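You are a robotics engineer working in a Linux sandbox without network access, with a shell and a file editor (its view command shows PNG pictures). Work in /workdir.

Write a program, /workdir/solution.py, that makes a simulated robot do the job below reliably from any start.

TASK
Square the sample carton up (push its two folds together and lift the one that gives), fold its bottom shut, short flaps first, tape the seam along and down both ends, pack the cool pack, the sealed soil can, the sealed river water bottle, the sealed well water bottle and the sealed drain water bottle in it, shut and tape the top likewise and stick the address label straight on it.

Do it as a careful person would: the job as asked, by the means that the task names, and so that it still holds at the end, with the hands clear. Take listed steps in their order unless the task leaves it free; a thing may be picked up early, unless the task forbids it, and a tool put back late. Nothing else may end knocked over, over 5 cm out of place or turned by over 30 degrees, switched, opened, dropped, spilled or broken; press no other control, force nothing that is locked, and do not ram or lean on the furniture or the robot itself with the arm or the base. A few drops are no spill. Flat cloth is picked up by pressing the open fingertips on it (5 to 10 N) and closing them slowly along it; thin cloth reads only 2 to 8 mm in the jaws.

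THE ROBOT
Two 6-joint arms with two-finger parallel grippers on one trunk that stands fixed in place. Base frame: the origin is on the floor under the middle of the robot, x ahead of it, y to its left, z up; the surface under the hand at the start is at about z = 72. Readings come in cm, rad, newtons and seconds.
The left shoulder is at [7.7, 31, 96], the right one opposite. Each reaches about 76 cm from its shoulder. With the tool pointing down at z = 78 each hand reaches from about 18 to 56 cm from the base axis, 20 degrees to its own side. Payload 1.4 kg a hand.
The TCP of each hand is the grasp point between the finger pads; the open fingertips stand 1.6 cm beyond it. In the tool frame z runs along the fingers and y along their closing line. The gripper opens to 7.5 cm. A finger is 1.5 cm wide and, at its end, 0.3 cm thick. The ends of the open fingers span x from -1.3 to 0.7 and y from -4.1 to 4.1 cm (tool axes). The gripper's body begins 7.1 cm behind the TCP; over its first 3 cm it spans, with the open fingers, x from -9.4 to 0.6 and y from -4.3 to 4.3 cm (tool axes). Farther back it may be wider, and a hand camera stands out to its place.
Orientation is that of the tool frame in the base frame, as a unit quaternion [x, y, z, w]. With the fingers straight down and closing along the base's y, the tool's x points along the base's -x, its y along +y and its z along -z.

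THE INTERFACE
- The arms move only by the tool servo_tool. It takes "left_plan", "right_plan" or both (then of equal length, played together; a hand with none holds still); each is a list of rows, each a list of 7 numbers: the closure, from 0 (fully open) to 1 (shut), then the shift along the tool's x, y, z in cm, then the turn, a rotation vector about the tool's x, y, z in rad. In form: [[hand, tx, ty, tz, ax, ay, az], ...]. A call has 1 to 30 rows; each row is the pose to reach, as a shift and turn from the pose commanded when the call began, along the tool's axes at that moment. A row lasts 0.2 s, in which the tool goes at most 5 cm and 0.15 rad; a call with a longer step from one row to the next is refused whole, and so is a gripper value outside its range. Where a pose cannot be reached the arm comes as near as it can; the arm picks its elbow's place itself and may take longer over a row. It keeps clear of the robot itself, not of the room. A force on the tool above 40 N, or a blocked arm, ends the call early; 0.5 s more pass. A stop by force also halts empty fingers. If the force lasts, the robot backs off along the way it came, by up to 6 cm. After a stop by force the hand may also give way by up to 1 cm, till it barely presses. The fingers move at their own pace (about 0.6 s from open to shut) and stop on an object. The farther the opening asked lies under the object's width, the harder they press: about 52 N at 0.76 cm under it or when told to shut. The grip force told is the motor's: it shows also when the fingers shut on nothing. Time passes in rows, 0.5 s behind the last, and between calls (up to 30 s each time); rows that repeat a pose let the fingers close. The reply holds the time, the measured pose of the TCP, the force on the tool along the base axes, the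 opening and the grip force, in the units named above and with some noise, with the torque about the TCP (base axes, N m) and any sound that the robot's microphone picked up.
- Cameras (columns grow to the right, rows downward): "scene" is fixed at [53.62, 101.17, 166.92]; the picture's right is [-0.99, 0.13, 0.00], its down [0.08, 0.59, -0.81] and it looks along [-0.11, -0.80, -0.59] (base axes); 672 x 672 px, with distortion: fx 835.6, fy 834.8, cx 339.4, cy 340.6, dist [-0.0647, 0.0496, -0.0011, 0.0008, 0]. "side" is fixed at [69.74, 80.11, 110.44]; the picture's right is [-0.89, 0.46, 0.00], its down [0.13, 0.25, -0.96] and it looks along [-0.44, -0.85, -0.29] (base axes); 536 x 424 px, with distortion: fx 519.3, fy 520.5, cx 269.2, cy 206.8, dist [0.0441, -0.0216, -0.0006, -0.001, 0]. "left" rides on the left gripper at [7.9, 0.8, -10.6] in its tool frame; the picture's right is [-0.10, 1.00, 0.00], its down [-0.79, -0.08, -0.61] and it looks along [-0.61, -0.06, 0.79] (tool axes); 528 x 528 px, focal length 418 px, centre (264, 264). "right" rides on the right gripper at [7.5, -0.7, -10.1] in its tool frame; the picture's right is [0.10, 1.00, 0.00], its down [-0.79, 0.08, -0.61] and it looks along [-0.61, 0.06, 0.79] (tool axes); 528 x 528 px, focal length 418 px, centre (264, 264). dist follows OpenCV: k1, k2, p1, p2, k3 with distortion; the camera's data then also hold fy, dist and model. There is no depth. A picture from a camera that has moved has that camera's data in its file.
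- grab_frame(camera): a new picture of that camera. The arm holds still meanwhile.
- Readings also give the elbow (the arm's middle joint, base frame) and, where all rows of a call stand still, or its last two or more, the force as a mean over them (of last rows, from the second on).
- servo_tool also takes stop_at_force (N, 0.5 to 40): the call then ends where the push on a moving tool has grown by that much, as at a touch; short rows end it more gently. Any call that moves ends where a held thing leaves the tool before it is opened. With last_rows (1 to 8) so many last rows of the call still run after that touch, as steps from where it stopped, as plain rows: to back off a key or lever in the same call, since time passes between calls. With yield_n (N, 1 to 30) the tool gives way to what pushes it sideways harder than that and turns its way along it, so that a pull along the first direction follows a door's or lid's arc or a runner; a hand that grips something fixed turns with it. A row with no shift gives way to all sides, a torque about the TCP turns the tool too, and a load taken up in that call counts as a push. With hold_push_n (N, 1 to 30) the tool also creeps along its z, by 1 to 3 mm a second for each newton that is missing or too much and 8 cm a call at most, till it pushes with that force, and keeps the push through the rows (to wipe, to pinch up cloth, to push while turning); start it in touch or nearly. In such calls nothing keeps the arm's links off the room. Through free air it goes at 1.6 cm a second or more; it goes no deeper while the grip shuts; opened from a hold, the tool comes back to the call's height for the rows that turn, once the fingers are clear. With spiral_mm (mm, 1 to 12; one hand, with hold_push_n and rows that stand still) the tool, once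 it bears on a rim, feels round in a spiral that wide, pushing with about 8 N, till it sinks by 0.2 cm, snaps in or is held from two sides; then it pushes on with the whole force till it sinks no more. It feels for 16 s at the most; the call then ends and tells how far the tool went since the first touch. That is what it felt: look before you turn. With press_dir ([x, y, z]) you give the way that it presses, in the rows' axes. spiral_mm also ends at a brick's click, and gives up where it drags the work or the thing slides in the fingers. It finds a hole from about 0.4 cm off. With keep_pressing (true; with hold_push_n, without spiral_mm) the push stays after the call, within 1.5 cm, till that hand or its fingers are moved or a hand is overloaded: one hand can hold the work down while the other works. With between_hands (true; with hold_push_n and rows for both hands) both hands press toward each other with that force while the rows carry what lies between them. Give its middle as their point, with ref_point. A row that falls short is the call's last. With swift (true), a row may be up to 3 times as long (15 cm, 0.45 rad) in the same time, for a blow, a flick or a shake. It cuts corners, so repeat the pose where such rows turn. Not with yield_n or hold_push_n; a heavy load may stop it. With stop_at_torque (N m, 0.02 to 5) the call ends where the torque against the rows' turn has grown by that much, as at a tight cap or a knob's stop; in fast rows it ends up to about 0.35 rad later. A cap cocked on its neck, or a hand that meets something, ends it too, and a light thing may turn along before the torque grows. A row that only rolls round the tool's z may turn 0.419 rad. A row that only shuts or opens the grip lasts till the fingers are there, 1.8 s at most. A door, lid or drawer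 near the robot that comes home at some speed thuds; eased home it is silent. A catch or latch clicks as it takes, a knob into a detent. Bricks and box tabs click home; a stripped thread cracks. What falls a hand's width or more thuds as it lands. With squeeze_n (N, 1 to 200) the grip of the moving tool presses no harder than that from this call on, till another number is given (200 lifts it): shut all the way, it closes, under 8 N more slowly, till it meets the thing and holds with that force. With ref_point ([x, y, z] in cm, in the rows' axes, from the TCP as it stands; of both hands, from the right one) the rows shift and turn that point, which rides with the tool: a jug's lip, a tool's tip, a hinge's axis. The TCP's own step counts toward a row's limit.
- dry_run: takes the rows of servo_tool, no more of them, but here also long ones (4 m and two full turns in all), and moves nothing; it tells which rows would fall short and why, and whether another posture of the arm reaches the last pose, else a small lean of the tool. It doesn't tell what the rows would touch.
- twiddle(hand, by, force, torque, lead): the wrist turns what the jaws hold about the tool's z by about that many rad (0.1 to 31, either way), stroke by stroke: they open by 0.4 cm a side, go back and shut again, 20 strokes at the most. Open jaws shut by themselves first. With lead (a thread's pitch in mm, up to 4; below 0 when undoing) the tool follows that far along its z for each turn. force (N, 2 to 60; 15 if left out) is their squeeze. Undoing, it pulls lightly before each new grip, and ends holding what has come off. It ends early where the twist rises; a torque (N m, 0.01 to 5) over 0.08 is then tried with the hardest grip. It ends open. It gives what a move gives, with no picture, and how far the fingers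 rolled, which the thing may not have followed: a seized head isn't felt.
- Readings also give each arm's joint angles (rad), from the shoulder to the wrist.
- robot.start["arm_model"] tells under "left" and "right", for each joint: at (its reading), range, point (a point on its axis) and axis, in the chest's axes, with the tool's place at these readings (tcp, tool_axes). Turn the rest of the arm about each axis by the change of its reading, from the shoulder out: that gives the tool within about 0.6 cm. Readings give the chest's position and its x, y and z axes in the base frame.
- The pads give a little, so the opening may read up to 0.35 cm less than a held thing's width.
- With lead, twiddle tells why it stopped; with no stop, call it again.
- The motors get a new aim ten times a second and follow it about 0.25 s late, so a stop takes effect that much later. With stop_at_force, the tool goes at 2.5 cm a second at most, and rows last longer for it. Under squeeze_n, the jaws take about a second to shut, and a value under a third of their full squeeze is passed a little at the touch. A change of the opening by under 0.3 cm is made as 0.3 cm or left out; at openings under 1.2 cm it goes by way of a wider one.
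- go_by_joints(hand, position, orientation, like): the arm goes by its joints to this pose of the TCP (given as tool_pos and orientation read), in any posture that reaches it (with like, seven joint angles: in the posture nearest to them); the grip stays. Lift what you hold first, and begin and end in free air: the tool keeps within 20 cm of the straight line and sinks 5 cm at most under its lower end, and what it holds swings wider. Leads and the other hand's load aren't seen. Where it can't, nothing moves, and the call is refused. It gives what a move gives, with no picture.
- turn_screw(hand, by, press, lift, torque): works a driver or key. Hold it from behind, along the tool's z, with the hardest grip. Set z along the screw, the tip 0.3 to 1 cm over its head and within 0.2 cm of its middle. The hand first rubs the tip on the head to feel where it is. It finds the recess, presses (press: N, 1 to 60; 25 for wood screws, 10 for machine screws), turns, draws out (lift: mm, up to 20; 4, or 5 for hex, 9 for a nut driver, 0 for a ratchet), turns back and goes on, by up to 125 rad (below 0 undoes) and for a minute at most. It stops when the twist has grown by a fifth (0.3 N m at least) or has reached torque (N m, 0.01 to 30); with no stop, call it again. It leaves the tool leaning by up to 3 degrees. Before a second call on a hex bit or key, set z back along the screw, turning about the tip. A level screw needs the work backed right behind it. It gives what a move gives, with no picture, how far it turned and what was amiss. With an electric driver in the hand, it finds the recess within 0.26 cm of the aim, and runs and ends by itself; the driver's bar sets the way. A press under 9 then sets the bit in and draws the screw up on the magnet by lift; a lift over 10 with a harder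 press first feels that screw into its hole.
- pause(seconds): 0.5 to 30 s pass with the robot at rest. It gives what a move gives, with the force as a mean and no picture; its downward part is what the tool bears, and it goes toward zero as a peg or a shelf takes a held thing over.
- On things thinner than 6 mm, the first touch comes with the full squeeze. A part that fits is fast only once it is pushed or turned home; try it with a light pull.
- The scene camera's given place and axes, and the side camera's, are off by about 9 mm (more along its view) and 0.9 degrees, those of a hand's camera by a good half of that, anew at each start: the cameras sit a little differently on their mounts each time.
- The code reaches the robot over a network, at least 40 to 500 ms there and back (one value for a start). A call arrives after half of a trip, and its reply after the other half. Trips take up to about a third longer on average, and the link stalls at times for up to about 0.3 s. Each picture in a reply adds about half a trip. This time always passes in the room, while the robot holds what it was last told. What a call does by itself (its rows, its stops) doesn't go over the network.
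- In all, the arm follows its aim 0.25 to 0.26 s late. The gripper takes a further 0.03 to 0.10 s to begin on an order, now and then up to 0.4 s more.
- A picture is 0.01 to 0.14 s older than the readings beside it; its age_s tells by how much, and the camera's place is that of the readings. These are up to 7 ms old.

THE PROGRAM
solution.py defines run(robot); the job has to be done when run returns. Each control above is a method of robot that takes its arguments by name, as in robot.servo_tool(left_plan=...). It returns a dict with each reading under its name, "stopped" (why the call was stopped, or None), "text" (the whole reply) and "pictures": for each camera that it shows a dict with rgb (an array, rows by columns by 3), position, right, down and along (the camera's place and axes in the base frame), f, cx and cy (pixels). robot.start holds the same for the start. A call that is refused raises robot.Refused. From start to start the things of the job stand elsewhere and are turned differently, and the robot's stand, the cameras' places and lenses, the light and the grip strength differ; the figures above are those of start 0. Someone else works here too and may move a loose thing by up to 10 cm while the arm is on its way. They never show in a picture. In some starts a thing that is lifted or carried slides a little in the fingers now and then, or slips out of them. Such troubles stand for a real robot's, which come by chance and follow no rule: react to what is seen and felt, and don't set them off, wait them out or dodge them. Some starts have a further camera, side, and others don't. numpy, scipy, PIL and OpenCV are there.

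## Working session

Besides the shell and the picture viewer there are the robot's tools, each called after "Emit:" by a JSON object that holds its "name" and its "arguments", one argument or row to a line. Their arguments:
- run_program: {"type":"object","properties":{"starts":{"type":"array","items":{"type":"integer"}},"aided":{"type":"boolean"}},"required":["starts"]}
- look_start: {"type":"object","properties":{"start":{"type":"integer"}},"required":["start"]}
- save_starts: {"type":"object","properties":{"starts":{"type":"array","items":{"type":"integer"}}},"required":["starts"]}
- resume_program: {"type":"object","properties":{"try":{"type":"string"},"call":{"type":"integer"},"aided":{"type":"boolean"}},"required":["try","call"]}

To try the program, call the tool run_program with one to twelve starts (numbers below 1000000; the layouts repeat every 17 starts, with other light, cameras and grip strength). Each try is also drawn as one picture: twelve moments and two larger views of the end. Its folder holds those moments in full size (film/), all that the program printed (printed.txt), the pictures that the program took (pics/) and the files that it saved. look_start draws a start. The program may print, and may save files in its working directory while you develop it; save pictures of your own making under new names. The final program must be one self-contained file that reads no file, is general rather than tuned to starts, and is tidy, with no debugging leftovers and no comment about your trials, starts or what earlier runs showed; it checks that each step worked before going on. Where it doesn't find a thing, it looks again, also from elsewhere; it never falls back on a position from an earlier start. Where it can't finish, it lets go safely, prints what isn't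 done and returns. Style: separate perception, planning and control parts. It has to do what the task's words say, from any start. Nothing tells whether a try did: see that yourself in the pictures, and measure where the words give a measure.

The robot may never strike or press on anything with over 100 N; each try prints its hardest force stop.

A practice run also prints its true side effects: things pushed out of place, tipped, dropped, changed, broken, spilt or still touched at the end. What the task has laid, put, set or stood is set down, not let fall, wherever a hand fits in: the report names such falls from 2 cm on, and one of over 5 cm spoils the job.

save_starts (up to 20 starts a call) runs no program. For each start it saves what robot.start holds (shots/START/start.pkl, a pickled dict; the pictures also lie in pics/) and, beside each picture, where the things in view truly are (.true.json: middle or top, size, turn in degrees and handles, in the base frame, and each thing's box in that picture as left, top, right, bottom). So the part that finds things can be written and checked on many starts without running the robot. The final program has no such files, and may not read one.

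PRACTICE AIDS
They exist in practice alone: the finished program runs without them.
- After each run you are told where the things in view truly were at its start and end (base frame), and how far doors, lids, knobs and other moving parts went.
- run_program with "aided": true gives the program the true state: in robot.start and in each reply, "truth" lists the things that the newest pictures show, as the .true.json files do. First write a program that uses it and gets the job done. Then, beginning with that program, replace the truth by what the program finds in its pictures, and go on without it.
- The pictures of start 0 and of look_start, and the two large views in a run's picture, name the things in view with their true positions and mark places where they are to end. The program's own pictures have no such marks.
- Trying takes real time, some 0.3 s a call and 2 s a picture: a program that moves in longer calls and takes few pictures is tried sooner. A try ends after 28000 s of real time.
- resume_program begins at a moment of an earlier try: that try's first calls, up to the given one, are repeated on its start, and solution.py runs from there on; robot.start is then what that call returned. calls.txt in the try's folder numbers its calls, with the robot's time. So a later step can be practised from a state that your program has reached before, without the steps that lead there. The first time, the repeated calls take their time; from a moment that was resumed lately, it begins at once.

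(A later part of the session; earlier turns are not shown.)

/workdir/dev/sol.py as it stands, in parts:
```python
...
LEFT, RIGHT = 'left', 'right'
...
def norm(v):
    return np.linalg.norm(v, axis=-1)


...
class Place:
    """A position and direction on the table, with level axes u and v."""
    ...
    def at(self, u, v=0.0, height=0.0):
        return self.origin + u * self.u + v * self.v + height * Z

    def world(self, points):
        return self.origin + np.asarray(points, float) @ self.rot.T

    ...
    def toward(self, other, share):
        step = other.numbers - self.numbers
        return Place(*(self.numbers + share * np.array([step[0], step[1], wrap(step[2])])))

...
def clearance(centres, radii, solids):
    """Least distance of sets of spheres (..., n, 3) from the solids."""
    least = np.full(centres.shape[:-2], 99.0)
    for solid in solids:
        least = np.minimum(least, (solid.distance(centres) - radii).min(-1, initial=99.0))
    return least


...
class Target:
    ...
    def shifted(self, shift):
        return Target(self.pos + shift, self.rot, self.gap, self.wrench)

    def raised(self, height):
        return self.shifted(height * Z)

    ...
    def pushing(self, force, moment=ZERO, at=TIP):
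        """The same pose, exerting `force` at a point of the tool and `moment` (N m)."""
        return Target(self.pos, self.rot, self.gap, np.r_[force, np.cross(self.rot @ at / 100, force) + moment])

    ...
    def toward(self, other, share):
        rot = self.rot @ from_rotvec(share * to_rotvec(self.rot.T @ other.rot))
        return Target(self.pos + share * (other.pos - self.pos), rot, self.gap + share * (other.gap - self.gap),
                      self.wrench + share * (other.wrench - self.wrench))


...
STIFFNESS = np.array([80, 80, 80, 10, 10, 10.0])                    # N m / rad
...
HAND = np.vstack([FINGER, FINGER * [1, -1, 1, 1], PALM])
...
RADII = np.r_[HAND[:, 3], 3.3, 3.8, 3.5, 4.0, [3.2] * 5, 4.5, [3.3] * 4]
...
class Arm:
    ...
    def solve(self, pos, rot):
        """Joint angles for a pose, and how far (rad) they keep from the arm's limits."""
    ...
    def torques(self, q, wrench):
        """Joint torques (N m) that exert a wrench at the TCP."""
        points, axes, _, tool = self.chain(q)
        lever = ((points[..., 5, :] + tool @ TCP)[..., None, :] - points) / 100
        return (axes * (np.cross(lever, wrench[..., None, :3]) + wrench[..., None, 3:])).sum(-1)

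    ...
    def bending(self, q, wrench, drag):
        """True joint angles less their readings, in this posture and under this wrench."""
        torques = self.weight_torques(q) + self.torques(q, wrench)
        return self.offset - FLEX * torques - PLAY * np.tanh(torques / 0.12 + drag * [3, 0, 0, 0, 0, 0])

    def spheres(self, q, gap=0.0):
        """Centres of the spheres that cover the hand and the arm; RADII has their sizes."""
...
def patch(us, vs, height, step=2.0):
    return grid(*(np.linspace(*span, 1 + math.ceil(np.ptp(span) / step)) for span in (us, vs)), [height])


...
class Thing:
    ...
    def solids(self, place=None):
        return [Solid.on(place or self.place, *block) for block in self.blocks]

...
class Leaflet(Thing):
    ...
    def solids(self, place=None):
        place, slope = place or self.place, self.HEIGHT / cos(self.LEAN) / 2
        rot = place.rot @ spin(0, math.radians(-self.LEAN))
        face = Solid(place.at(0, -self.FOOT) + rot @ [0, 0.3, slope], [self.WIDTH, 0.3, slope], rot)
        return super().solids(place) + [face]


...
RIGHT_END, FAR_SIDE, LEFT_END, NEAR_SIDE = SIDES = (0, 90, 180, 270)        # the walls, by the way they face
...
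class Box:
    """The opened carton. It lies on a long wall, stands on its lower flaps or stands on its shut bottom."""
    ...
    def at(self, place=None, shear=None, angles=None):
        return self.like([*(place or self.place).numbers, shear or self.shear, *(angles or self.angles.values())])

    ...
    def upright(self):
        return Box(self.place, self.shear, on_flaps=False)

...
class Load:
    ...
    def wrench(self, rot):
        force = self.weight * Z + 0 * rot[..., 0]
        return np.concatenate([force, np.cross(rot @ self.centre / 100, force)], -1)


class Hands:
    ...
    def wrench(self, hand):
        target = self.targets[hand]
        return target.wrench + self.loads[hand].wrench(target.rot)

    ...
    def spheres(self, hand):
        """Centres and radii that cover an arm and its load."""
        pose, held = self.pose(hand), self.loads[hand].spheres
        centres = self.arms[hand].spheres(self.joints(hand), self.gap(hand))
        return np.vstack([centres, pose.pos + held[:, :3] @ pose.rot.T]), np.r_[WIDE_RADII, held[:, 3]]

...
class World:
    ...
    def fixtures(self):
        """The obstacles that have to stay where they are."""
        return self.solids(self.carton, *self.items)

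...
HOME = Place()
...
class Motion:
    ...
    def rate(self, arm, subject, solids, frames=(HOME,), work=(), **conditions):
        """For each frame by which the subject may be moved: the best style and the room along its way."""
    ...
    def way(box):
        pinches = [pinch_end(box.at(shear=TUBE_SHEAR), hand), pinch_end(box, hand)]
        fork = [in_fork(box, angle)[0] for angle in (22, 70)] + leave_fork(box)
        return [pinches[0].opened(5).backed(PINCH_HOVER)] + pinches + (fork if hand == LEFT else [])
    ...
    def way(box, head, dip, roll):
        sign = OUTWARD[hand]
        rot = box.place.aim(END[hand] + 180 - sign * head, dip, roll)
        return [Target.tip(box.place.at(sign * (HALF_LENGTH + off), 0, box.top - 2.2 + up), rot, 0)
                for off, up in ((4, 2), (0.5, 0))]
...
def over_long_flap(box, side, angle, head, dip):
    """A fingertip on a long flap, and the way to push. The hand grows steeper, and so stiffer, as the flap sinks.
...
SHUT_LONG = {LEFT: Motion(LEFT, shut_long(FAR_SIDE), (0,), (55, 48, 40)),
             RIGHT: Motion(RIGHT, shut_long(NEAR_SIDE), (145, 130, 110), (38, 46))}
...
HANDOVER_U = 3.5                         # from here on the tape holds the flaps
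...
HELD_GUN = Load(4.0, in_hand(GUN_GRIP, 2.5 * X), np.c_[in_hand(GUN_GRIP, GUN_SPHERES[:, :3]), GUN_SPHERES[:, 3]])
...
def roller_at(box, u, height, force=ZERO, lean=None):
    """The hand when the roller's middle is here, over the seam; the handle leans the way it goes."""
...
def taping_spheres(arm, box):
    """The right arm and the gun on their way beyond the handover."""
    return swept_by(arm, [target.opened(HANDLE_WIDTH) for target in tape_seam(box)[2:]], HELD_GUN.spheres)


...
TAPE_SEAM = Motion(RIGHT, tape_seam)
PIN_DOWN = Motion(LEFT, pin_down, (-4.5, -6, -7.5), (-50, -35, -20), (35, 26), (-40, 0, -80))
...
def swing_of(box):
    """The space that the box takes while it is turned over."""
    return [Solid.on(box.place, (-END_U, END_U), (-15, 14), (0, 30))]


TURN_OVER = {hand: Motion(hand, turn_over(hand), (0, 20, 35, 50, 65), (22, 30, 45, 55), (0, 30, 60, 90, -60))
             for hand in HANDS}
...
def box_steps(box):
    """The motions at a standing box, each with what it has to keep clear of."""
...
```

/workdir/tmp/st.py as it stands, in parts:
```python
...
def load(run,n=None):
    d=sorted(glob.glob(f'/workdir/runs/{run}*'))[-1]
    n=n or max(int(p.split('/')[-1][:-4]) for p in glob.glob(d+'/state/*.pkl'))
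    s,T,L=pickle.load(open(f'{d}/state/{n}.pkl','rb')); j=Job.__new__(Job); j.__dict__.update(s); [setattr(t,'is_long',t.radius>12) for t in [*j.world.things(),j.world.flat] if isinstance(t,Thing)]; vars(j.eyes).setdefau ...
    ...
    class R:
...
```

```bash
cd /workdir; sed -n '1,112p' src/g_layout.py; sed -n '271,325p' src/f_motions.py; for r in runs/141_* runs/136_*; do echo $r $(( ${r##*start} % 17 )) $(grep "^F " $r/log.txt); done
```

```text
# ---- where to work

DRIFT = -1.5, 0.9                        # how far squaring up pushes the carton, along u and v
BERTH = 2.0                              # the further room that the moving carton gets from the items


def as_spheres(points, radius=0.0):
    return np.c_[points, np.full(len(points), radius)]


def room_for(spheres, solids):
    return float(clearance(spheres[:, :3], spheres[:, 3], solids))


def in_the_way(world, zone):
    return [item for item in world.items if room_for(zone, item.solids()) < 1.1]


def all_but_flap(box, side):
    return [panel for index, panel in enumerate(box.panels()) if index != 2 * SIDES.index(side) + 1]


def box_steps(box):
    """The motions at a standing box, each with what it has to keep clear of."""
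    steps = [(motion, {}) for motion in (SKI_ON, *ROLL_LONG.values(), *SHUT_LONG.values())]
    steps += [(TAPE_SEAM, {'held': HELD_GUN.spheres})]
    for hand in HANDS:
        steps += [(FOLD_SHORT[hand], {'work': all_but_flap(box, END[hand])}), (BACK_WALL[hand], {'work': box.panels()})]
    return steps


def plan_holding(world, arms, work):
    """Where both hands can hold the tube square, near the work place, and how much room they have there."""
    box, fixtures, floor = Box(HOME, 90), world.fixtures(), patch((-12, 12), (-8.4, 8.4), 3.0, 2.6)
    swings = grid((0, -8, -16, -24, -32), (0, -3))
    places = [work.moved(shift - HALF_LENGTH, yaw=swing).moved(HALF_LENGTH) for swing, shift in swings]
    rooms = np.min([motion.rate(arms[motion.hand], box, fixtures, places)[1]
                    for motion in (*HOLD_SQUARE.values(), FOLD_SHORT[LEFT])]
                   + [[min(world.table.inset(place.world(floor)).min() + 1, clearance(place.world(floor), 0.0, fixtures))
                       for place in places]], 0)
    best = (np.minimum(rooms, 2.5) + swings @ [0.03, 0.08]).argmax()
    return places[best], rooms[best]


def plan_work(world, arms):
    """Places for folding and taping, best first, each with its merit and the spheres it needs free."""
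    fixtures = world.fixtures()
    foot, floor = patch((-12, 12), (-8.4, 8.4), 3.0, 2.6), patch((-12.5, 12.5), (-12.5, 9), 3.0, 2.6)
    places = [Place(*numbers) for numbers in grid(np.arange(38, 55, 2), np.arange(-28, 5, 2), (-38, -45, -52, -60))]
    places = [place for place in places if world.table.inset(place.world(floor)).min() > 0
              and clearance(place.world(floor), 0.0, fixtures) > 1.5
              and clearance(place.world(foot), 0.0, world.gun.solids(world.gun_home)) > -0.8]
    box, rooms = Box(HOME, 90), np.full(len(places), 3.0)
    turning = [(motion, {'work': swing_of(box)}) for motion in TURN_OVER.values()]
    for subject, steps in ((box.upright(), [(REACH_IN, {})] + box_steps(box.upright())), (box, box_steps(box) + turning),
                           ((after_swing(HOME), box.upright()), [(RAISE_BOX[RIGHT], {})])):
        for motion, conditions in steps:
            if places:
                rooms = np.minimum(rooms, motion.rate(arms[motion.hand], subject, fixtures, places, **conditions)[1])
                places, rooms = [place for place, room in zip(places, rooms) if room > -1], rooms[rooms > -1]
    plans = []
    for place, room in zip(places, rooms):
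        for taped in (box.at(place), box.at(place).upright()):
            room = min(room, PIN_DOWN.rate(arms[LEFT], taped, fixtures, other=taping_spheres(arms[RIGHT], taped))[1][0])
        holding, room_there = plan_holding(world, arms, place)
        room = min(room, room_there)
        zone = np.vstack([as_spheres(place.world(floor), BERTH), as_spheres(holding.world(foot), BERTH), TURN_OVER[LEFT].sweep(box.at(place), (0, 22, 0)),
                          TURN_OVER[RIGHT].sweep(box.at(place), (50, 45, 30))])
        plans.append((min(room, 2) + 0.2 * room - 0.4 * len(in_the_way(world, zone)), place, zone))
    return sorted(plans, key=lambda plan: -plan[0])


def slide_path(world, goal):
    """Places for the flat carton on its way to a goal, or None."""
    start, outline = world.carton.place.moved(8), border((-19.6, 19.6), (-FLAT_SIDE, FLAT_SIDE), 0.6)
    end, best = goal.moved(8), (0.1, None)
    for early, bulge in itertools.product((1, 2, 0.5), (ZERO, 5 * start.v, -5 * start.v, -5 * start.u)):
        middles = [Place(*(start.toward(end, share).origin + 4 * share * (1 - share) * bulge)[:2],
                         start.toward(end, share ** early).yaw) for share in np.linspace(0, 1, 9)]
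        rooms = clearance(np.array([middle.world(outline) for middle in middles]), 0.0, world.fixtures() + TRUNK)
        room = min(1.5, (rooms + np.linspace(1, 0, 9) ** 4)[1:].min())
        if room > best[0] + 0.2 and world.table.inset(np.array([middle.origin for middle in middles])).min() > 5:
            best = room, [middle.moved(-8) for middle in middles]
    return best[1]


def plan_slide(world, arms, places, solids):
    """The ways of two fingertips, far apart, that press on the flat carton and lead it through these places."""
    spots = grid(np.arange(-9, 27, 7), (-10.5, 0, 10.5), [1.0])
    tips, styles = np.stack([place.world(spots) for place in places], 1), grid((0, 30, -30), (70, 55, 88, 104), (0, 60, -60))
    spot, rooms, rots, spheres = np.arange(len(spots)).repeat(3), {}, {}, {}
    for hand, arm in arms.items():
        head, dip, roll = styles.T[:, None, :, None]
        rot = aim(bearing(tips - arm.base)[:, None] + head, dip, roll)
        room = ease(arm, (tips[:, None] - rot @ TIP)[:, :, ::2], rot[:, :, ::2], 0, solids).min(-1)
        merit = np.minimum(room, 3) - np.linspace(0, 0.3, len(styles))
        style = (merit.reshape(len(spots), 3, -1).argmax(-1) + np.arange(3) * len(styles) // 3).ravel()
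        rots[hand], rooms[hand] = rot[spot, style], np.minimum(room[spot, style], world.table.inset(tips).min(1)[spot])
        spheres[hand] = arm.spheres(arm.solve(tips[spot] - rots[hand] @ TIP, rots[hand])[0][:, ::4])
    room, span = np.minimum(rooms[LEFT][:, None], rooms[RIGHT]), norm(spots[spot][:, None] - spots[spot])
    left, right = np.nonzero((room > 0.3) & (span > 12))
    room = np.minimum(room[left, right], separation(spheres[LEFT][left], WIDE_RADII, spheres[RIGHT][right], WIDE_RADII).min(-1) - 2)
    if not np.any(room > 0.3):
        return None
    best = np.where(room > 0.3, np.minimum(room, 2.5) + np.minimum(span[left, right], 26) / 6, 0).argmax()
    return {hand: [Target.tip(tip, rot, 0) for tip, rot in zip(tips[spot[index]], rots[hand][index])]
            for hand, index in ((LEFT, left[best]), (RIGHT, right[best]))}


def tube_sweep(lying, standing):
    """Points of the tube on its way from lying to standing."""
    corners = lying.place.local(np.vstack(lying.pieces())) - FLAT_SIDE * Y
    Target.tip(ROLLER + beyond * heading(BLADE_WAY) - below * Z, aim(BLADE_WAY, dip, 180), 2 * ROLLER_RADIUS + 2.2)
    for dip, beyond, below in ((108, 1.0, 0.9), (100, 1.4, 0.5), (94, 1.6, 0.3), (88, 1.7, 0.2))]
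TAPE_DOWN = 4.7
START_LEAN, EDGE_LEAN, END_LEAN, CUT_LEAN = 10, 78, 54, 34
END_U = HALF_LENGTH + BOARD / 2
ROLLER_U = END_U + ROLLER_RADIUS
HANDOVER_U = 3.5                         # from here on the tape holds the flaps


def in_hand(grip, points):
    return (points - grip.pos) @ grip.rot


HELD_ROLLER = in_hand(GUN_GRIP, ROLLER)
HELD_GUN = Load(4.0, in_hand(GUN_GRIP, 2.5 * X), np.c_[in_hand(GUN_GRIP, GUN_SPHERES[:, :3]), GUN_SPHERES[:, 3]])


def on_gun(place, hold):
    return Target(place.world(hold.pos + GUN_MID * Z), place.rot @ hold.rot, hold.gap)


def roller_at(box, u, height, force=ZERO, lean=None):
    """The hand when the roller's middle is here, over the seam; the handle leans the way it goes."""
    if lean is None:
        lean = np.interp(u, (-9, HANDOVER_U), (np.interp(height, (-TAPE_DOWN, -1), (END_LEAN, EDGE_LEAN)), START_LEAN))
    axes = box.place.rot @ np.array([sin(lean) * X - cos(lean) * Z, cos(lean) * X + sin(lean) * Z, -Y]).T
    target = Target.tip(box.place.at(u, 0, box.top + height), axes @ GUN_GRIP.rot, 0, HELD_ROLLER)
    return target.pushing(box.place.rot @ force, at=HELD_ROLLER)


def tape_seam(box):
    return [roller_at(box, *stop) for stop in (
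        (ROLLER_U + 3, -TAPE_DOWN), (ROLLER_U, 4), (HANDOVER_U, 1), (-2, 1), (-7, 1), (-ROLLER_U, 1),
        (-ROLLER_U, -2), (-ROLLER_U, -TAPE_DOWN), (-ROLLER_U - 1, -TAPE_DOWN, ZERO, CUT_LEAN))]


def taping_spheres(arm, box):
    """The right arm and the gun on their way beyond the handover."""
    return swept_by(arm, [target.opened(HANDLE_WIDTH) for target in tape_seam(box)[2:]], HELD_GUN.spheres)


def pin_down(box, u, head, dip, roll):
    return [Target.tip(box.place.at(u, 5.8, box.top + height), box.place.aim(head, dip, roll), 0) for height in (4, 0)]


TAPE_SEAM = Motion(RIGHT, tape_seam)
PIN_DOWN = Motion(LEFT, pin_down, (-4.5, -6, -7.5), (-50, -35, -20), (35, 26), (-40, 0, -80))

# Turning over. The box is taken between a fingertip on each end wall, beside its centre of mass, and swings onto
# its far wall. From there it is raised by a flap.

SWING = (-4.0, 11.85), (0.0, 17.7), (1.2, 12.35)                    # the fingertips' way, as (v, height)


def after_swing(place):
runs/141_start68 0 F [ 41.5 -12. -81. ] W [ 44. -18. -60.] gun [ 1.5 -52.9 353.8] [ 3.7 -50.7 325. ]
runs/141_start70 2 F [ 40. -16. -99.] W [ 42. -12. -60.] gun [ 10.8 -53. 353.4] [ 12. -50.6 325.4]
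runs/141_start71 3 F [ 40. -2. -105.] W [ 38. -16. -60.] gun [ -0.3 -50.6 354.3] [ 1.3 -47.8 325.6]
runs/141_start73 5 F [ 40. -4. -87.] W [ 42. -14. -60.] gun [ 0.2 -51.6 358.7] [ 1.7 -47. 324.6]
runs/141_start75 7 F [ 43. -2. -111.] W [ 40. -8. -60.] gun [ 44.8 -34. 48.7] [ 44.5 -27. 11.4]
runs/141_start76 8 F [ 40. -6. -99.] W [ 44. -16. -60.] gun [ 2.8 -51.2 350.6] [ 5.4 -50.3 327.1]
runs/141_start77 9 F [ 43. -10. -111.] W [ 44. -14. -60.] gun [ 48.6 -41.9 41.9] [ 48.7 -33.2 10.5]
runs/141_start78 10
runs/141_start79 11 F [ 38.5 -12. -69. ] W [ 42. -12. -60.] gun [ -5.3 -52.6 342.4] [ -4.4 -50.4 323.9]
runs/141_start80 12 F [ 40. 0. -93.] W [ 42. -12. -60.] gun [ 19.8 -40.7 407.1] [ 9.9 -36.6 322.3]
runs/141_start81 13 F [ 40. -12. -99.] W [ 42. -16. -60.] gun [ 7.6 -51.3 356.8] [ 9.9 -47.3 327.5]
runs/141_start83 15 F [ 41.5 -26. -105. ] W [ 44. -18. -60.] gun [ 46.8 -57.8 20.5] [ 48.6 -56.8 11.3]
runs/136_start53 2
runs/136_start55 4 F [ 40. -18. -63.] W [ 44. -16. -60.] gun [ 6.1 -51.1 359.4] [ 8.2 -47. 327. ]
runs/136_start57 6 F [ 41.5 -12. -93. ] W [ 42. -18. -60.] gun [ 27.2 -45. 276.4] [ 20.4 -43.7 325. ]
runs/136_start58 7 F [ 41.5 -8. -75. ] W [ 40. -10. -60.] gun [ 34.7 -34.6 -54.6] [ 44.2 -26.7 11.6]
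runs/136_start61 10
runs/136_start62 11 F [ 38.5 -16. -75. ] W [ 42. -12. -60.] gun [ -5.5 -52.9 338.3] [ -4.1 -50.8 324.8]
runs/136_start63 12
runs/136_start64 13 F [ 40. -12. -99.] W [ 42. -16. -60.] gun [ 7.9 -52. 365. ] [ 9.7 -47.4 328. ]
runs/136_start65 14 F [ 40. -14. -93.] W [ 44. -16. -60.] gun [ 11.9 -52. 358.5] [ 14.5 -47.7 323.9]
runs/136_start66 15 F [ 40. -24. -105.] W [ 44. -18. -60.] gun [ 47.8 -56.1 27.6] [ 49. -56.4 12.1]
runs/136_start67 16 F [ 37.8 -19. -99. ] W [ 38. -20. -60.] gun [ 0.9 -58.5 333. ] [ 3.1 -57.4 324.3]
runs/136_start69 1 F [ 37.8 -13. -60. ] W [ 40. -14. -60.] gun [ -1.1 -51.1 353.3] [ 1.6 -47.8 327. ]
```

```bash
cd /workdir/tmp; cat > k6.py <<'EOF'
from st import *
j,T=load(sys.argv[1],int(sys.argv[2])); w=j.world; arms=j.arms; fx=w.fixtures()
box=Box(HOME,90); xs,ys=np.arange(36,49,2),np.arange(-20,-3,2)
foot=patch((-12, 12), (-8.4, 8.4), 3.0, 2.6);floor=patch((-12.5, 12.5), (-12.5, 9), 3.0, 2.6)
for yaw in (-60,-54):
    P=[Place(x,y,yaw) for x in xs for y in ys]
    tape=np.minimum(*[TAPE_SEAM.rate(arms[RIGHT],b,fx,P,held=HELD_GUN.spheres)[1] for b in (box,box.upright())])
    pin=np.array([min(PIN_DOWN.rate(arms[LEFT],t,fx,other=taping_spheres(arms[RIGHT],t))[1][0] for t in (box.at(p),box.at(p).upright())) for p in P])
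    rest=np.min([m.rate(arms[m.hand],s,fx,P,**c)[1] for s in (box,box.upright()) for m,c in box_steps(s) if m is not TAPE_SEAM]+[m.rate(arms[m.hand],box,fx,P,work=swing_of(box))[1] for m in TURN_OVER.values()],0)
    home=np.array([clearance(p.world(foot),0.0,w.gun.solids(w.gun_home)) for p in P])
    fl=np.array([clearance(p.world(floor),0.0,fx) for p in P])
    print('yaw',yaw,'ys',ys,'| tape | pin | rest | home | floor')
    for i,x in enumerate(xs): print(x,' | '.join(' '.join(f'{min(v,9):4.1f}' if v>-9 else '  - ' for v in a.reshape(len(xs),-1)[i]) for a in (tape,pin,rest,home,fl)))
EOF
python3 k6.py 141_start75 75
```

```text
yaw -60 ys [-20 -18 -16 -14 -12 -10  -8  -6  -4] | tape | pin | rest | home | floor
36 -1.5 -1.5 -1.5 -1.5 -1.3 -0.5 -1.6 -3.2 -4.6 |  2.7  2.7  2.7  2.3  1.8  0.8 -0.9 -2.6 -4.0 |  1.1  1.1  1.1  1.1  1.1  1.1  0.9  0.9  0.9 | -2.8 -2.8 -2.8 -1.6  0.1  1.9  3.5  5.3  7.0 | -2.8 -1.4  0.2  2.0  3.7  5.5  7.2  8.9  9.0
38 -1.5 -1.5 -1.5 -1.5 -1.5 -0.5 -0.5 -2.3 -4.3 |  2.7  2.7  2.5  2.4  1.8  0.6 -0.6 -2.2 -2.9 |  1.7  2.2  2.2  2.3  2.2  2.2  1.7  1.7  1.7 | -2.8 -2.8 -2.8 -2.5 -0.9  0.8  2.6  4.3  6.0 | -2.8 -2.3 -0.8  1.0  2.7  4.4  6.2  7.9  9.0
40 -1.5 -1.5 -1.5 -1.5 -1.5 -0.6 -0.1 -2.0 -3.9 |  2.4  2.4  2.4  2.3  2.1  0.7 -0.1 -1.2 -1.9 |  1.9  1.9  2.2  2.2  2.6  2.4  2.2  2.2  2.2 | -2.8 -2.8 -2.8 -2.8 -1.8 -0.2  1.6  3.3  5.0 | -2.8 -2.8 -1.6 -0.0  1.8  3.4  5.2  6.9  8.6
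42 -1.5 -1.5 -1.5 -1.5 -1.5 -0.2  0.5 -1.1 -2.9 |  2.4  2.4  2.2  2.0  1.5  0.9 -0.2 -0.9 -2.1 |  1.9  1.9  2.2  2.3  2.7  2.6  2.6  2.3  2.2 | -2.8 -2.8 -2.8 -2.8 -2.8 -1.2  0.5  2.3  4.0 | -2.8 -2.8 -2.7 -1.0  0.7  2.5  4.2  5.9  7.6
44 -1.1 -1.5 -1.5 -1.5 -0.8  0.5  1.2  0.0 -1.5 |  1.3  1.4  1.4  1.0  0.5 -0.1 -0.4 -1.1 -2.2 |  0.7  1.9  1.9  2.6  2.8  3.0  3.0  3.0  3.0 | -2.8 -2.8 -2.8 -2.8 -2.8 -2.0 -0.5  1.3  3.0 | -2.8 -2.8 -2.8 -1.9 -0.3  1.5  3.2  4.9  6.2
46 -0.3 -1.3 -1.3 -1.3 -1.3 -0.8  0.6  1.4  0.1 |  0.9  0.4  0.1 -0.1 -0.4 -0.6 -1.3 -2.1 -2.5 | -1.6  1.3  1.9  1.9  3.0  3.0  3.0  3.0  3.0 | -2.8 -2.8 -2.8 -2.8 -2.8 -2.8 -1.4  0.2  2.0 | -2.8 -2.8 -2.8 -2.8 -1.2  0.4  2.2  3.9  4.5
48  1.1 -0.9 -1.3 -1.3 -1.3 -1.2  0.1  0.9  1.8 |  0.6  0.1 -0.3 -0.6 -0.8 -1.4 -2.1 -2.4 -3.1 | -4.0 -1.1  1.7  1.9  1.9  3.0  3.0  3.0  3.0 | -2.8 -2.8 -2.8 -2.8 -2.8 -2.8 -2.4 -0.4  1.5 | -2.8 -2.8 -2.8 -2.8 -2.2 -0.5  1.2  2.9  2.9
yaw -54 ys [-20 -18 -16 -14 -12 -10  -8  -6  -4] | tape | pin | rest | home | floor
36 -2.4 -2.2 -2.5 -2.0 -1.4 -1.1 -0.9 -2.1 -4.0 |  2.9  2.9  2.9  2.9  2.7  1.7  0.8 -0.4 -2.2 |  0.7  0.7  0.7  0.7  0.7  0.7  0.7  0.7  0.7 | -2.8 -2.8 -2.8 -1.2  0.3  2.0  3.5  5.2  6.8 | -2.8 -1.2  0.3  2.0  3.5  5.2  6.8  8.4  9.0
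38 -1.5 -1.5 -1.5 -1.5 -1.5 -0.5 -0.5 -1.2 -3.0 |  2.9  2.9  2.8  2.7  2.7  2.4  0.9 -0.1 -1.8 |  1.6  1.6  1.6  1.6  1.6  1.6  1.4  1.2  1.2 | -2.8 -2.8 -2.8 -2.5 -0.8  0.7  2.4  4.0  5.7 | -2.8 -2.5 -0.8  0.7  2.4  4.0  5.6  7.2  8.9
40 -1.5 -1.5 -1.5 -1.5 -1.5 -0.5 -0.5 -0.5 -2.0 |  2.7  2.7  2.7  2.7  2.7  2.4  1.3  0.2 -1.4 | -0.3  2.0  2.2  2.4  2.4  2.2  2.2  2.2  2.2 | -2.8 -2.8 -2.8 -2.8 -2.0 -0.4  1.2  2.8  4.4 | -2.8 -2.8 -2.0 -0.4  1.2  2.8  4.4  6.0  7.7
42 -1.5 -1.5 -1.5 -1.5 -0.6 -0.3 -0.3 -0.3 -0.6 |  2.7  2.7  2.7  2.7  2.6  2.4  1.5  0.5 -0.9 | -0.3  0.9  2.2  2.7  2.6  2.6  2.2  2.2  2.2 | -2.8 -2.8 -2.8 -2.8 -2.8 -1.5  0.0  1.7  3.2 | -2.8 -2.8 -2.8 -1.5 -0.0  1.7  3.2  4.9  6.5
44 -1.3 -1.3 -1.3 -1.3 -0.9  0.4  0.7  0.7  0.2 |  2.7  2.4  2.4  2.4  2.4  2.4  1.9  0.5 -0.1 |  0.2  1.3  1.9  2.8  3.0  2.6  2.6  2.8  2.8 | -2.8 -2.8 -2.8 -2.8 -2.8 -2.8 -1.0  0.5  2.2 | -2.8 -2.8 -2.8 -2.8 -1.1  0.4  2.1  3.7  5.4
46 -0.1 -1.3 -1.3 -1.3 -1.3 -0.4  0.6  1.5  1.1 |  2.4  2.4  2.4  2.4  2.3  2.1  1.6  0.9 -0.3 | -2.0  1.0  1.7  1.9  3.0  3.0  3.0  2.8  3.0 | -2.8 -2.8 -2.8 -2.8 -2.8 -2.8 -2.3 -0.4  1.6 | -2.8 -2.8 -2.8 -2.8 -2.3 -0.7  0.9  2.7  4.0
48  0.7 -0.6 -1.3 -1.3 -1.3 -1.3 -0.0  1.5  2.2 |  2.3  2.2  2.1  2.0  1.9  1.3  0.7 -0.0 -0.4 | -4.3 -1.3  1.6  1.7  1.7  2.6  2.9  3.0  3.0 | -2.8 -2.8 -2.8 -2.8 -2.8 -2.8 -2.5 -0.5  1.5 | -2.8 -2.8 -2.8 -2.8 -2.8 -1.7  0.2  2.2  2.4
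```

```bash
cd /workdir; grep -h "out of reach" runs/141_start75/log.txt runs/141_start80/log.txt runs/136_start58/log.txt | cut -c1-520; sed -n '304,308p' runs/141_start75/calls.txt | cut -c1-200; grep -B4 -A8 "left hand out of reach" runs/141_start80/log.txt | cut -c1-150 | head -24
```

```text
#304 roll:3162 R 23,19,98 e0.5,-0.5,-0.7 a1 g2.2 F0,0,-6 | roller -10.0,0.4,0.5 STOP right hand out of reach, approached as far as the arm can right hand out of reach, approached as far as the arm can: row 3 (row 3: the arm would meet the other arm; sho
Setback while trying to tape the bottom: right hand out of reach, approached as far as the arm can
#306 let_go:3477 L 38,3,90 e-0.1,0.1,0.1 a1 g0.0 | R 23,18,98 e-0.0,0.1,-0.2 a1 g2.2 | roller -10.0,0.4,0.5 STOP right hand out of reach, approached as far as the arm can right hand out of reach, approached as far as the arm can: row 1 (row 1: the arm would meet the other arm; sho
#307 withdraw:2442 R 23,18,98 e-0.0,0.0,0.1 a0 g2.2 | roller -10.1,0.4,0.5 STOP right hand out of reach, approached as far as the arm can right hand out of reach, approached as far as the arm can: row 1 (row 1: the arm would meet the other arm; sho
#308 withdraw:2442 R 23,18,104 e-0.0,-0.0,-6.0 a0 g2.2 | roller -10.1,0.4,0.5 STOP right hand out of reach, approached as far as the arm can right hand out of reach, approached as far as the arm can: row 1 (row 1: the arm would meet the other arm; sho
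#338 tape_seam:3242 L 43,-4,92 e-5.2,-4.5,1.0 a42 g5.6 STOP left hand out of reach, approached as far as the arm can left hand out of reach, approached as far as the arm can: row 19 (row 19: the arm would meet the other arm; sh
Setback while trying to tape the bottom: left hand out of reach, approached as far as the arm can
#953 shift_gun:3100 R 11,-45,73 e6.7,1.1,-0.0 a25 g2.2 STOP right hand out of reach, approached as far as the arm can right hand out of reach, approached as far as the arm can: row 19 (row 19: the arm would meet the robot's body
Setback while trying to put the tape gun back: right hand out of reach, approached as far as the arm can
#955 let_go:3477 L 37,51,111 e-0.1,0.2,0.4 a1 g1.0 | R 18,-44,73 e0.0,0.0,0.0 a0 g2.2 STOP right hand out of reach, approached as far as the arm can right hand out of reach, approached as far as the arm can: row 1 (row 1: the arm would meet the robot's body; 
#956 withdraw:2434 R 18,-44,73 e-0.1,-0.1,0.0 a0 g3.8 STOP right hand out of reach, approached as far as the arm can right hand out of reach, approached as far as the arm can: row 1 (row 1: the arm would meet the robot's body; 
Setback while trying to fold the short top flaps: a pose is out of reach
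Setback while trying to fold the short top flaps: a pose is out of reach
Setback while trying to fold the short top flaps: a pose is out of reach
Setback while trying to fold the short top flaps: a pose is out of reach
304 714.4 s servo_tool
305 714.5 s grab_frame
306 715.3 s servo_tool
307 716.3 s servo_tool
308 717.1 s servo_tool
#334 roll:3162 R 47,-16,110 e0.2,-0.1,-0.1 a1 g2.2 F-0,1,-8 | roller 6.7,0.1,0.4  heard: rip
#335 roll:3162 R 46,-15,110 e0.1,-0.1,-0.1 a1 g2.2 F-0,1,-8 | roller 5.1,0.0,0.4  heard: rip
#336 roll:3162 R 45,-14,110 e0.1,0.0,-0.1 a1 g2.2 F-0,1,-8 | roller 3.6,0.0,0.4  heard: rip
#337 roll:3162 R 45,-14,110 e0.1,-0.0,-0.0 a1 g2.2 F0,0,-10 | roller 3.5,0.0,0.4 
#338 tape_seam:3242 L 43,-4,92 e-5.2,-4.5,1.0 a42 g5.6 STOP left hand out of reach, approached as far as the arm can left hand out of reach, approache
Setback while trying to tape the bottom: left hand out of reach, approached as far as the arm can
#340 let_go:3477 L 38,-8,93 e0.1,-0.0,0.2 a1 g0.0 | R 45,-14,110 e0.1,0.0,-0.1 a1 g2.2 | roller 3.4,0.0,0.3 
#341 withdraw:2442 R 45,-14,110 e0.1,0.0,-0.1 a1 g2.2 | roller 3.4,0.0,0.3 
#342 withdraw:2442 R 45,-14,116 e0.2,0.1,0.1 a0 g2.2 | roller 3.4,0.3,6.6 
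#343 withdraw:2442 R 45,-14,122 e0.3,0.2,0.2 a1 g2.2 | roller 3.5,0.5,12.6  heard: snap
#344 withdraw:2434 L 38,-8,93 e0.1,0.0,0.1 a1 g1.6 
#345 withdraw:2442 L 36,-6,97 e0.0,0.1,0.8 a1 g1.6 
#346 withdraw:2442 L 36,-6,103 e-0.2,0.4,1.3 a2 g1.6 
#347 park:2418 L 37,51,111 e-1.0,0.8,0.1 a2 g1.6 
```

```bash
cd /workdir; sed -n '/checkpoint 245/,/checkpoint 460/p' runs/141_start80/log.txt | grep "   box\|tape_seam\|bear_down\|   T" | cut -c1-140; dev/show swept_by separation; grep -n "WIDE_RADII =" -B12 src/b_robot.py | cut -c1-170; cd tmp; cat > k7.py <<'EOF'
from st import *
import re
for r in sorted(glob.glob('/workdir/runs/1[34][1-6]_*')):
    if not os.path.exists(r+'/log.txt') or os.path.basename(r)[:3] not in('132','136','141'): continue
    L=open(r+'/log.txt').read().split('\n'); j=None; box=None; top=False
    for k,l in enumerate(L):
        if l.startswith('== checkpoint') and ' 8 turn' in l: top=True
        if l.startswith('   box ') and '?' not in l: nums=[float(x) for x in re.findall(r'-?[\d.]+',l.split('err')[0])]
        if 'take_gun' in l and l.startswith('#'):
            j=j or load(os.path.basename(r))[0]; b=Box(Place(*nums[:3]),90,on_flaps=not top)
            (st,),(room,)=PIN_DOWN.rate(j.arms[LEFT],b,[],other=taping_spheres(j.arms[RIGHT],b))
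            bad=[x for x in L[k:k+70] if 'would meet' in x]
            print(os.path.basename(r)[-2:],'top' if top else 'bot',b.place.numbers,st,round(room,1),'MEET'*bool(bad),end=' ; ' if not top else '\n')
EOF
python3 k7.py
```

```text
   T [36.1, -15.5, 85.1] yaw -55 tilt 90 | Rw=89
   T [36.1, -15.7, 85.1] yaw -54 tilt 90 | Bb=90 Fb=90 Lb=90 Rb=90
#307 bear_down:781 L 38,-8,91 e-0.1,-0.1,0.0 a1 g5.5 F0,0,-14 
   box  [ 41.5 -12.3 -55.8  91.4  90.   89.6  90.   88.8] err [-1.3 -1.3 -1.8  2.4 -0.  -0.7 -0.  -1.5] (np.float64(0.9591078066914498), 2)
#321 tape_seam:3238 R 44,-37,109 e-0.1,0.0,-0.4 a1 g2.2 | roller 13.2,-15.1,0.9 
#322 tape_seam:3238 R 53,-25,105 e-0.4,-0.0,-0.4 a1 g2.2 | roller 16.7,-0.4,-5.1 
#323 tape_seam:3238 R 53,-25,105 e0.1,-0.1,-0.2 a1 g2.2 | roller 17.0,0.0,-4.8 
#338 tape_seam:3242 L 43,-4,92 e-5.2,-4.5,1.0 a42 g5.6 STOP left hand out of reach, approached as far as the arm can left hand out of reach,
   box  [ 41.5 -12.3 -55.6  90.4  91.2  86.8  84.7  84. ] err [-1.3 -1.4 -1.6  1.1  1.2 -3.5 -5.3 -6.3] (np.float64(0.810304449648712), 2)
   T [36.3, -15.2, 85.1] yaw -55 tilt 90 |
   T [36.6, -15.2, 85.1] yaw -54 tilt 90 |
#385 bear_down:781 L 38,-7,91 e0.1,0.2,-0.1 a1 g5.6 F0,0,-14 
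   box  [ 42.1 -11.9 -56.4  91.9  90.   89.8  89.8  89.5] err [-1.4 -1.6 -2.4  2.8 -0.  -0.5 -0.2 -0.8] (np.float64(0.9278688524590164), 2)
#397 tape_seam:3238 R 52,-26,107 e-0.2,-0.1,-0.1 a0 g2.2 | roller 17.0,-2.2,-2.3 
#398 tape_seam:3238 R 53,-25,105 e-0.1,-0.0,-0.4 a1 g2.2 | roller 16.9,-0.3,-5.0 
#413 tape_seam:3242 L 43,-2,92 e0.6,0.3,-0.2 a1 g0.0 
#414 tape_seam:3243 L 43,-2,90 e0.6,0.1,0.2 a1 g0.0 F0,0,-3 
#415 bear_down:781 L 43,-2,90 e0.2,-0.1,0.5 a1 g0.0 F0,0,-16 
   T [36.9, -15.0, 85.1] yaw -54 tilt 90 |
   T [37.3, -15.2, 85.1] yaw -53 tilt 90 |
#440 tape_seam:3249 L 43,-2,99 e0.5,0.3,-0.4 a1 g0.0 
#442 tape_seam:3251 R 31,10,112 e-0.2,0.2,-0.4 a0 g2.2 | roller -15.4,0.1,4.4 
   box  [ 42.6 -11.7 -53.9  90.2  89.5  87.6  90.   88. ] err [-1.3 -1.3 -0.9  0.6 -0.5 -2.7 -0.  -2.2] (np.float64(0.8427230046948356), 2)
   T [37.3, -15.3, 85.1] yaw -53 tilt 90 | Bt=2
# a_geometry.py
def separation(centres, radii, other_centres, other_radii):
    """Least distance between two sets of spheres."""
    squares = ((centres ** 2).sum(-1)[..., :, None] + (other_centres ** 2).sum(-1)[..., None, :]
               - 2 * centres @ np.swapaxes(other_centres, -1, -2))
    return (np.sqrt(np.maximum(squares, 0)) - radii[:, None] - other_radii).min((-1, -2))
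# f_motions.py
def swept_by(arm, way, held=NO_SPHERES):
    """Centres and radii of the spheres that cover an arm and its load along a way."""
    pos, rot, gap = (np.array([getattr(target, part) for target in way]) for part in ('pos', 'rot', 'gap'))
    load = pos[:, None] + held[:, :3] @ np.swapaxes(rot, -1, -2)
    centres = np.concatenate([arm.spheres(arm.solve(pos, rot)[0], gap), load], 1)
    return centres.reshape(-1, 3), np.tile(np.r_[WIDE_RADII, held[:, 3]], len(way))
15-# Spheres that cover the hand: x, y, z, radius. A finger's y counts from its pad.
16-FINGER = np.array([
17-    [0.1, 0.2, 1.15, 0.5], [-0.1, 0.3, 0.2, 0.75], [-1.4, 0.3, -0.3, 0.6], [-0.3, 0.5, -1.2, 1.0],
18-    [-2.4, 0.5, -1.4, 0.9], [-0.6, 0.9, -2.9, 1.4], [-3.0, 0.8, -3.0, 1.3], [-5.2, 0.8, -3.4, 1.1],
19-    [-7.3, 1.0, -4.4, 1.1], [-0.8, 1.4, -5.0, 1.7], [-3.5, 1.4, -5.0, 1.7], [-6.2, 1.4, -5.4, 1.6],
20-    [-8.4, 1.5, -5.2, 1.3], [-0.9, 2.0, -6.6, 1.7], [-8.0, 2.0, -6.4, 1.6]])
21-PALM = np.array([[x, y, -7.6, 1.9] for x in (-1, -4.4, -7.8) for y in (-3, 0, 3)] + [
22-    [-8, 0, -10.3, 2], [-4.4, 0, -11, 3.1], [-4.4, 0, -14, 3.1], [-4.4, 0, -17, 3.3],
23-    [1, 0, -12.2, 0.9], [4.5, 0, -12.2, 0.9], [8.2, 0, -12, 1.9]])
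24-HAND = np.vstack([FINGER, FINGER * [1, -1, 1, 1], PALM])
25-HAND_SIDE = np.r_[np.ones(len(FINGER)), -np.ones(len(FINGER)), np.zeros(len(PALM))]
26-RADII = np.r_[HAND[:, 3], 3.3, 3.8, 3.5, 4.0, [3.2] * 5, 4.5, [3.3] * 4]
27:WIDE_RADII = RADII + np.r_[np.zeros(len(HAND) + 3), [3.0] * 6, 5.0, np.zeros(4)]         # kept between the two arms
36 bot [ 41.1 -12.6 -57.7] (-7.5, -35, 26, -40) 2.4  ; 36 top [ 42.4 -11.5 -59.6] (-4.5, -35, 26, -40) 2.3 
37 bot [ 39.1 -21.1 -57.2] (-4.5, -35, 26, -40) 2.7  ; 37 top [ 39.7 -19.1 -56. ] (-4.5, -50, 26, -40) 2.9 
38 bot [ 43.  -18.9 -54.6] (-4.5, -35, 26, -40) 2.7  ; 43 bot [ 43.2 -14.8 -55.5] (-6, -35, 26, -40) 2.4  ; 43 top [ 44.9 -14.4 -61.7] (-7.5, -35, 26, -40) 2.3 
48 bot [ 43.  -16.3 -56.1] (-6, -35, 26, -40) 2.4  ; 48 top [ 43.6 -15.8 -60.1] (-4.5, -35, 26, -40) 2.4 
51 bot [ 41.6 -18.7 -51.8] (-4.5, -35, 26, -40) 2.7  ; 51 top [ 43.4 -17.8 -61.6] (-6, -35, 26, -40) 2.4 
55 bot [ 42.1 -16.6 -56.8] (-6, -35, 26, -40) 2.4  ; 55 top [ 43.9 -16.5 -59. ] (-4.5, -35, 26, -40) 2.7 
57 bot [ 41.1 -19.4 -57.2] (-4.5, -35, 26, -40) 2.5  ; 57 top [ 41.8 -17.7 -61.8] (-4.5, -35, 26, -40) 2.6 
58 bot [ 39.2 -10.2 -58. ] (-7.5, -35, 26, -40) 1.3  ; 62 bot [ 41.4 -12.7 -52.7] (-4.5, -35, 26, -40) 2.7  ; 62 bot [ 40.5 -11.3 -47.1] (-4.5, -50, 26, -40) 2.9  ; 62 bot [ 39.5  -9.9 -46. ] (-4.5, -50, 26, -40) 2.9  ; 62 bot [ 38.3  -8.5 -41.3] (-4.5, -50, 26, -40) 2.9  ; 64 bot [ 41.4 -17.2 -55.1] (-4.5, -35, 26, -40) 2.7  ; 65 bot [ 43.  -15.7 -54.5] (-4.5, -35, 26, -40) 2.5  ; 65 bot [ 41.8 -13.1 -50.8] (-4.5, -35, 26, -40) 2.7  ; 65 top [ 44.5 -15.6 -61.5] (-7.5, -35, 26, -40) 2.4 
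66 bot [ 43.3 -18.3 -57. ] (-6, -35, 26, -40) 2.4  ; 67 bot [ 36.9 -21.5 -58.6] (-4.5, -35, 26, -40) 2.7  ; 67 top [ 38.4 -19.7 -57.5] (-4.5, -50, 26, -40) 2.9 
69 bot [ 38.6 -14.2 -64. ] (-7.5, -35, 26, -40) 1.7  ; 69 top [ 40.7 -16.2 -62.3] (-4.5, -35, 26, -40) 2.7 
68 bot [ 41.9 -18.7 -54.6] (-4.5, -35, 26, -40) 2.7  ; 68 top [ 43.3 -18.3 -60.8] (-4.5, -35, 26, -40) 2.3 
70 bot [ 41.  -13.3 -58.7] (-7.5, -35, 26, -40) 2.3  ; 70 top [ 42.3 -12.  -60. ] (-4.5, -35, 26, -40) 2.3 
71 bot [ 37.7 -16.2 -57.4] (-4.5, -35, 26, -40) 2.7  ; 71 top [ 38.4 -15.5 -56. ] (-4.5, -50, 26, -40) 2.9 
73 bot [ 40.6 -14.1 -54.6] (-4.5, -35, 26, -40) 2.7  ; 73 top [ 42.2 -14.3 -61.7] (-6, -35, 26, -40) 2.4 
75 bot [ 39.4  -6.5 -61.2] (-7.5, -20, 35, -40) -1.2  ; 75 bot [ 37.   -6.4 -55.3] (-7.5, -20, 26, -40) -0.4 MEET ; 75 bot [ 35.   -3.5 -56.3] (-4.5, -50, 35, -80) -2.9  ; 76 bot [ 43.8 -16.2 -55.9] (-6, -35, 26, -40) 2.4  ; 76 top [ 44.7 -15.  -57.8] (-4.5, -35, 26, -40) 2.7 
77 bot [ 43.1 -15.  -54.1] (-4.5, -35, 26, -40) 2.6  ; 77 bot [ 42.2 -14.3 -50.1] (-4.5, -35, 26, -40) 2.7  ; 77 bot [ 41.8 -13.3 -46.9] (-4.5, -50, 26, -40) 2.9  ; 77 bot [ 41.3 -13.4 -46. ] (-4.5, -50, 26, -40) 2.9  ; 77 top [ 44.7 -13.4 -60.9] (-7.5, -35, 26, -40) 2.4 
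79 bot [ 41.3 -12.2 -56.1] (-6, -35, 26, -40) 2.4  ; 80 bot [ 41.5 -12.3 -55.8] (-6, -35, 26, -40) 2.4 MEET ; 80 bot [ 42.1 -11.9 -56.4] (-7.5, -35, 26, -40) 2.4  ; 80 top [ 42.1 -12.8 -61.7] (-6, -35, 26, -40) 2.4 
81 bot [ 40.8 -17.1 -57.2] (-4.5, -35, 26, -40) 2.5  ; 81 top [ 42.2 -15.5 -61.2] (-4.5, -35, 26, -40) 2.5 
83 bot [ 42.4 -19.9 -57.4] (-6, -35, 26, -40) 2.4  ; 
```

```bash
cd /workdir/tmp; cat > k7.py <<'EOF'
from st import *
j,T=load('141_start80',245); A=j.arms
def cmd(hand,t,load=0):
    arm=A[hand]; q=arm.solve(t.pos,t.rot)[0]; w=t.wrench+(HELD_GUN.wrench(t.rot) if load else 0)
    return q+arm.torques(q,w)/STIFFNESS-arm.bending(q,w,np.zeros(6))
def sep(tl,tr,R=RADII):
    a,b=A[LEFT].spheres(cmd(LEFT,tl),tl.gap),A[RIGHT].spheres(cmd(RIGHT,tr,1),2.2)
    d=norm(a[:,None]-b)-R[:,None]-R; i,k=np.unravel_index(d.argmin(),d.shape); return f'{d.min():.1f}({i-len(HAND)},{k-len(HAND)})'
for nums,top in (((41.5,-12.3,-55.8),0),((42.1,-11.9,-56.4),0),((41.3,-12.2,-56.1),0),((42,-18,-56),0),((39.2,-10.2,-58),0),((42.3,-12,-60),1),((37,-6.4,-55.3),0)):
    b=Box(Place(*nums),90,on_flaps=not top)
    (st,),_=SHUT_LONG[LEFT].rate(A[LEFT],b,[]); h=over_long_flap(b,FAR_SIDE,89,*st)[0]
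    (ps,),_=PIN_DOWN.rate(A[LEFT],b,[],other=taping_spheres(A[RIGHT],b)); above,pin=PIN_DOWN.way(b,*ps)
    r=roller_at(b,HANDOVER_U,1,-9.75*Z)
    print(nums,st,ps,'hold',sep(h.pushing(-14*Z),r),sep(h,r),'up',[sep(h.raised(4).toward(above,s),r) for s in (0,.1,.3,.6,1)],'alt',[sep(h.toward(h.raised(2.5).shifted(-4*b.place.u),s),r) for s in (.5,1)],[sep(h.raised(2.5).shifted(-4*b.place.u).toward(above,s),r) for s in (.3,.6)])
    print('     end',[sep(pin.pushing(-16*Z),roller_at(b,u,hh,f)) for u,hh,f in ((-7,1,-7.5*Z),(-10,1,-6*Z),(-12,1,-6*Z),(-13,-2,6*X),(-13,-4.7,6*X))])
EOF
python3 k7.py
```

```text
(41.5, -12.3, -55.8) (0, 55) (-6, -35, 26, -40) hold 4.3(1,-41) 1.8(1,-35) up ['0.6(1,-32)', '2.0(-17,-41)', '2.9(-19,-45)', '5.6(-19,-46)', '10.9(-19,-46)'] alt ['3.0(1,-32)', '4.5(1,-32)'] ['5.9(-19,-45)', '7.0(-19,-46)']
     end ['5.4(9,-19)', '2.9(11,-19)', '1.5(11,-19)', '3.5(11,-17)', '6.2(9,-19)']
(42.1, -11.9, -56.4) (0, 55) (-7.5, -35, 26, -40) hold 4.3(1,-41) 1.8(1,-35) up ['0.7(1,-32)', '2.1(-19,-41)', '3.3(-19,-45)', '6.3(-19,-46)', '11.7(-19,-46)'] alt ['3.0(1,-32)', '4.5(1,-32)'] ['6.3(-19,-43)', '7.7(-19,-46)']
     end ['5.5(9,-19)', '2.9(11,-19)', '1.4(11,-19)', '3.6(11,-10)', '6.4(9,-19)']
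(41.3, -12.2, -56.1) (0, 55) (-6, -35, 26, -40) hold 4.3(1,-41) 1.8(1,-35) up ['0.6(1,-32)', '2.0(-17,-41)', '2.9(-19,-45)', '5.6(-19,-46)', '10.9(-19,-46)'] alt ['3.0(1,-32)', '4.5(1,-32)'] ['5.9(-19,-45)', '7.0(-19,-46)']
     end ['5.3(11,-34)', '2.7(11,-19)', '1.3(11,-19)', '3.4(11,-17)', '6.2(9,-19)']
(42, -18, -56) (0, 55) (-4.5, -35, 26, -40) hold 4.7(1,-41) 1.9(1,-35) up ['0.7(1,-32)', '2.1(1,-34)', '2.7(-19,-45)', '4.9(-19,-46)', '10.1(-10,-46)'] alt ['3.2(1,-32)', '4.6(1,-32)'] ['5.7(-19,-43)', '6.3(-19,-46)']
     end ['5.8(9,-19)', '5.2(10,-19)', '4.1(11,-19)', '5.7(10,-19)', '6.2(9,-19)']
(39.2, -10.2, -58) (0, 55) (-7.5, -35, 26, -40) hold 4.2(1,-41) 1.8(1,-35) up ['0.7(1,-32)', '2.1(-17,-41)', '3.4(-19,-45)', '6.4(-19,-46)', '11.9(-19,-46)'] alt ['3.1(1,-32)', '4.5(1,-32)'] ['6.4(-19,-45)', '7.9(-19,-46)']
     end ['4.1(11,-34)', '1.8(11,-19)', '0.2(12,-19)', '2.2(12,-10)', '5.5(11,-9)']
(42.3, -12, -60) (0, 55) (-4.5, -35, 26, -40) hold 5.1(1,-41) 2.1(1,-35) up ['1.0(1,-34)', '1.7(-17,-41)', '2.5(-19,-45)', '5.1(-19,-46)', '10.4(-10,-46)'] alt ['3.3(1,-32)', '4.7(1,-32)'] ['5.5(-19,-45)', '6.4(-19,-46)']
     end ['4.5(10,-19)', '3.5(12,-10)', '1.9(12,-10)', '3.8(12,1)', '5.7(11,1)']
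(37, -6.4, -55.3) (0, 55) (-7.5, -20, 26, -40) hold 4.0(1,-41) 1.7(1,-35) up ['0.5(1,-32)', '2.1(-17,-41)', '3.5(-19,-45)', '7.0(-19,-46)', '13.0(-19,-46)'] alt ['2.9(1,-32)', '4.3(1,-32)'] ['6.5(-19,-45)', '8.4(-19,-46)']
     end ['3.3(12,-32)', '-0.2(13,-34)', '-2.1(13,-34)', '0.9(12,-10)', '4.5(12,-8)']
```

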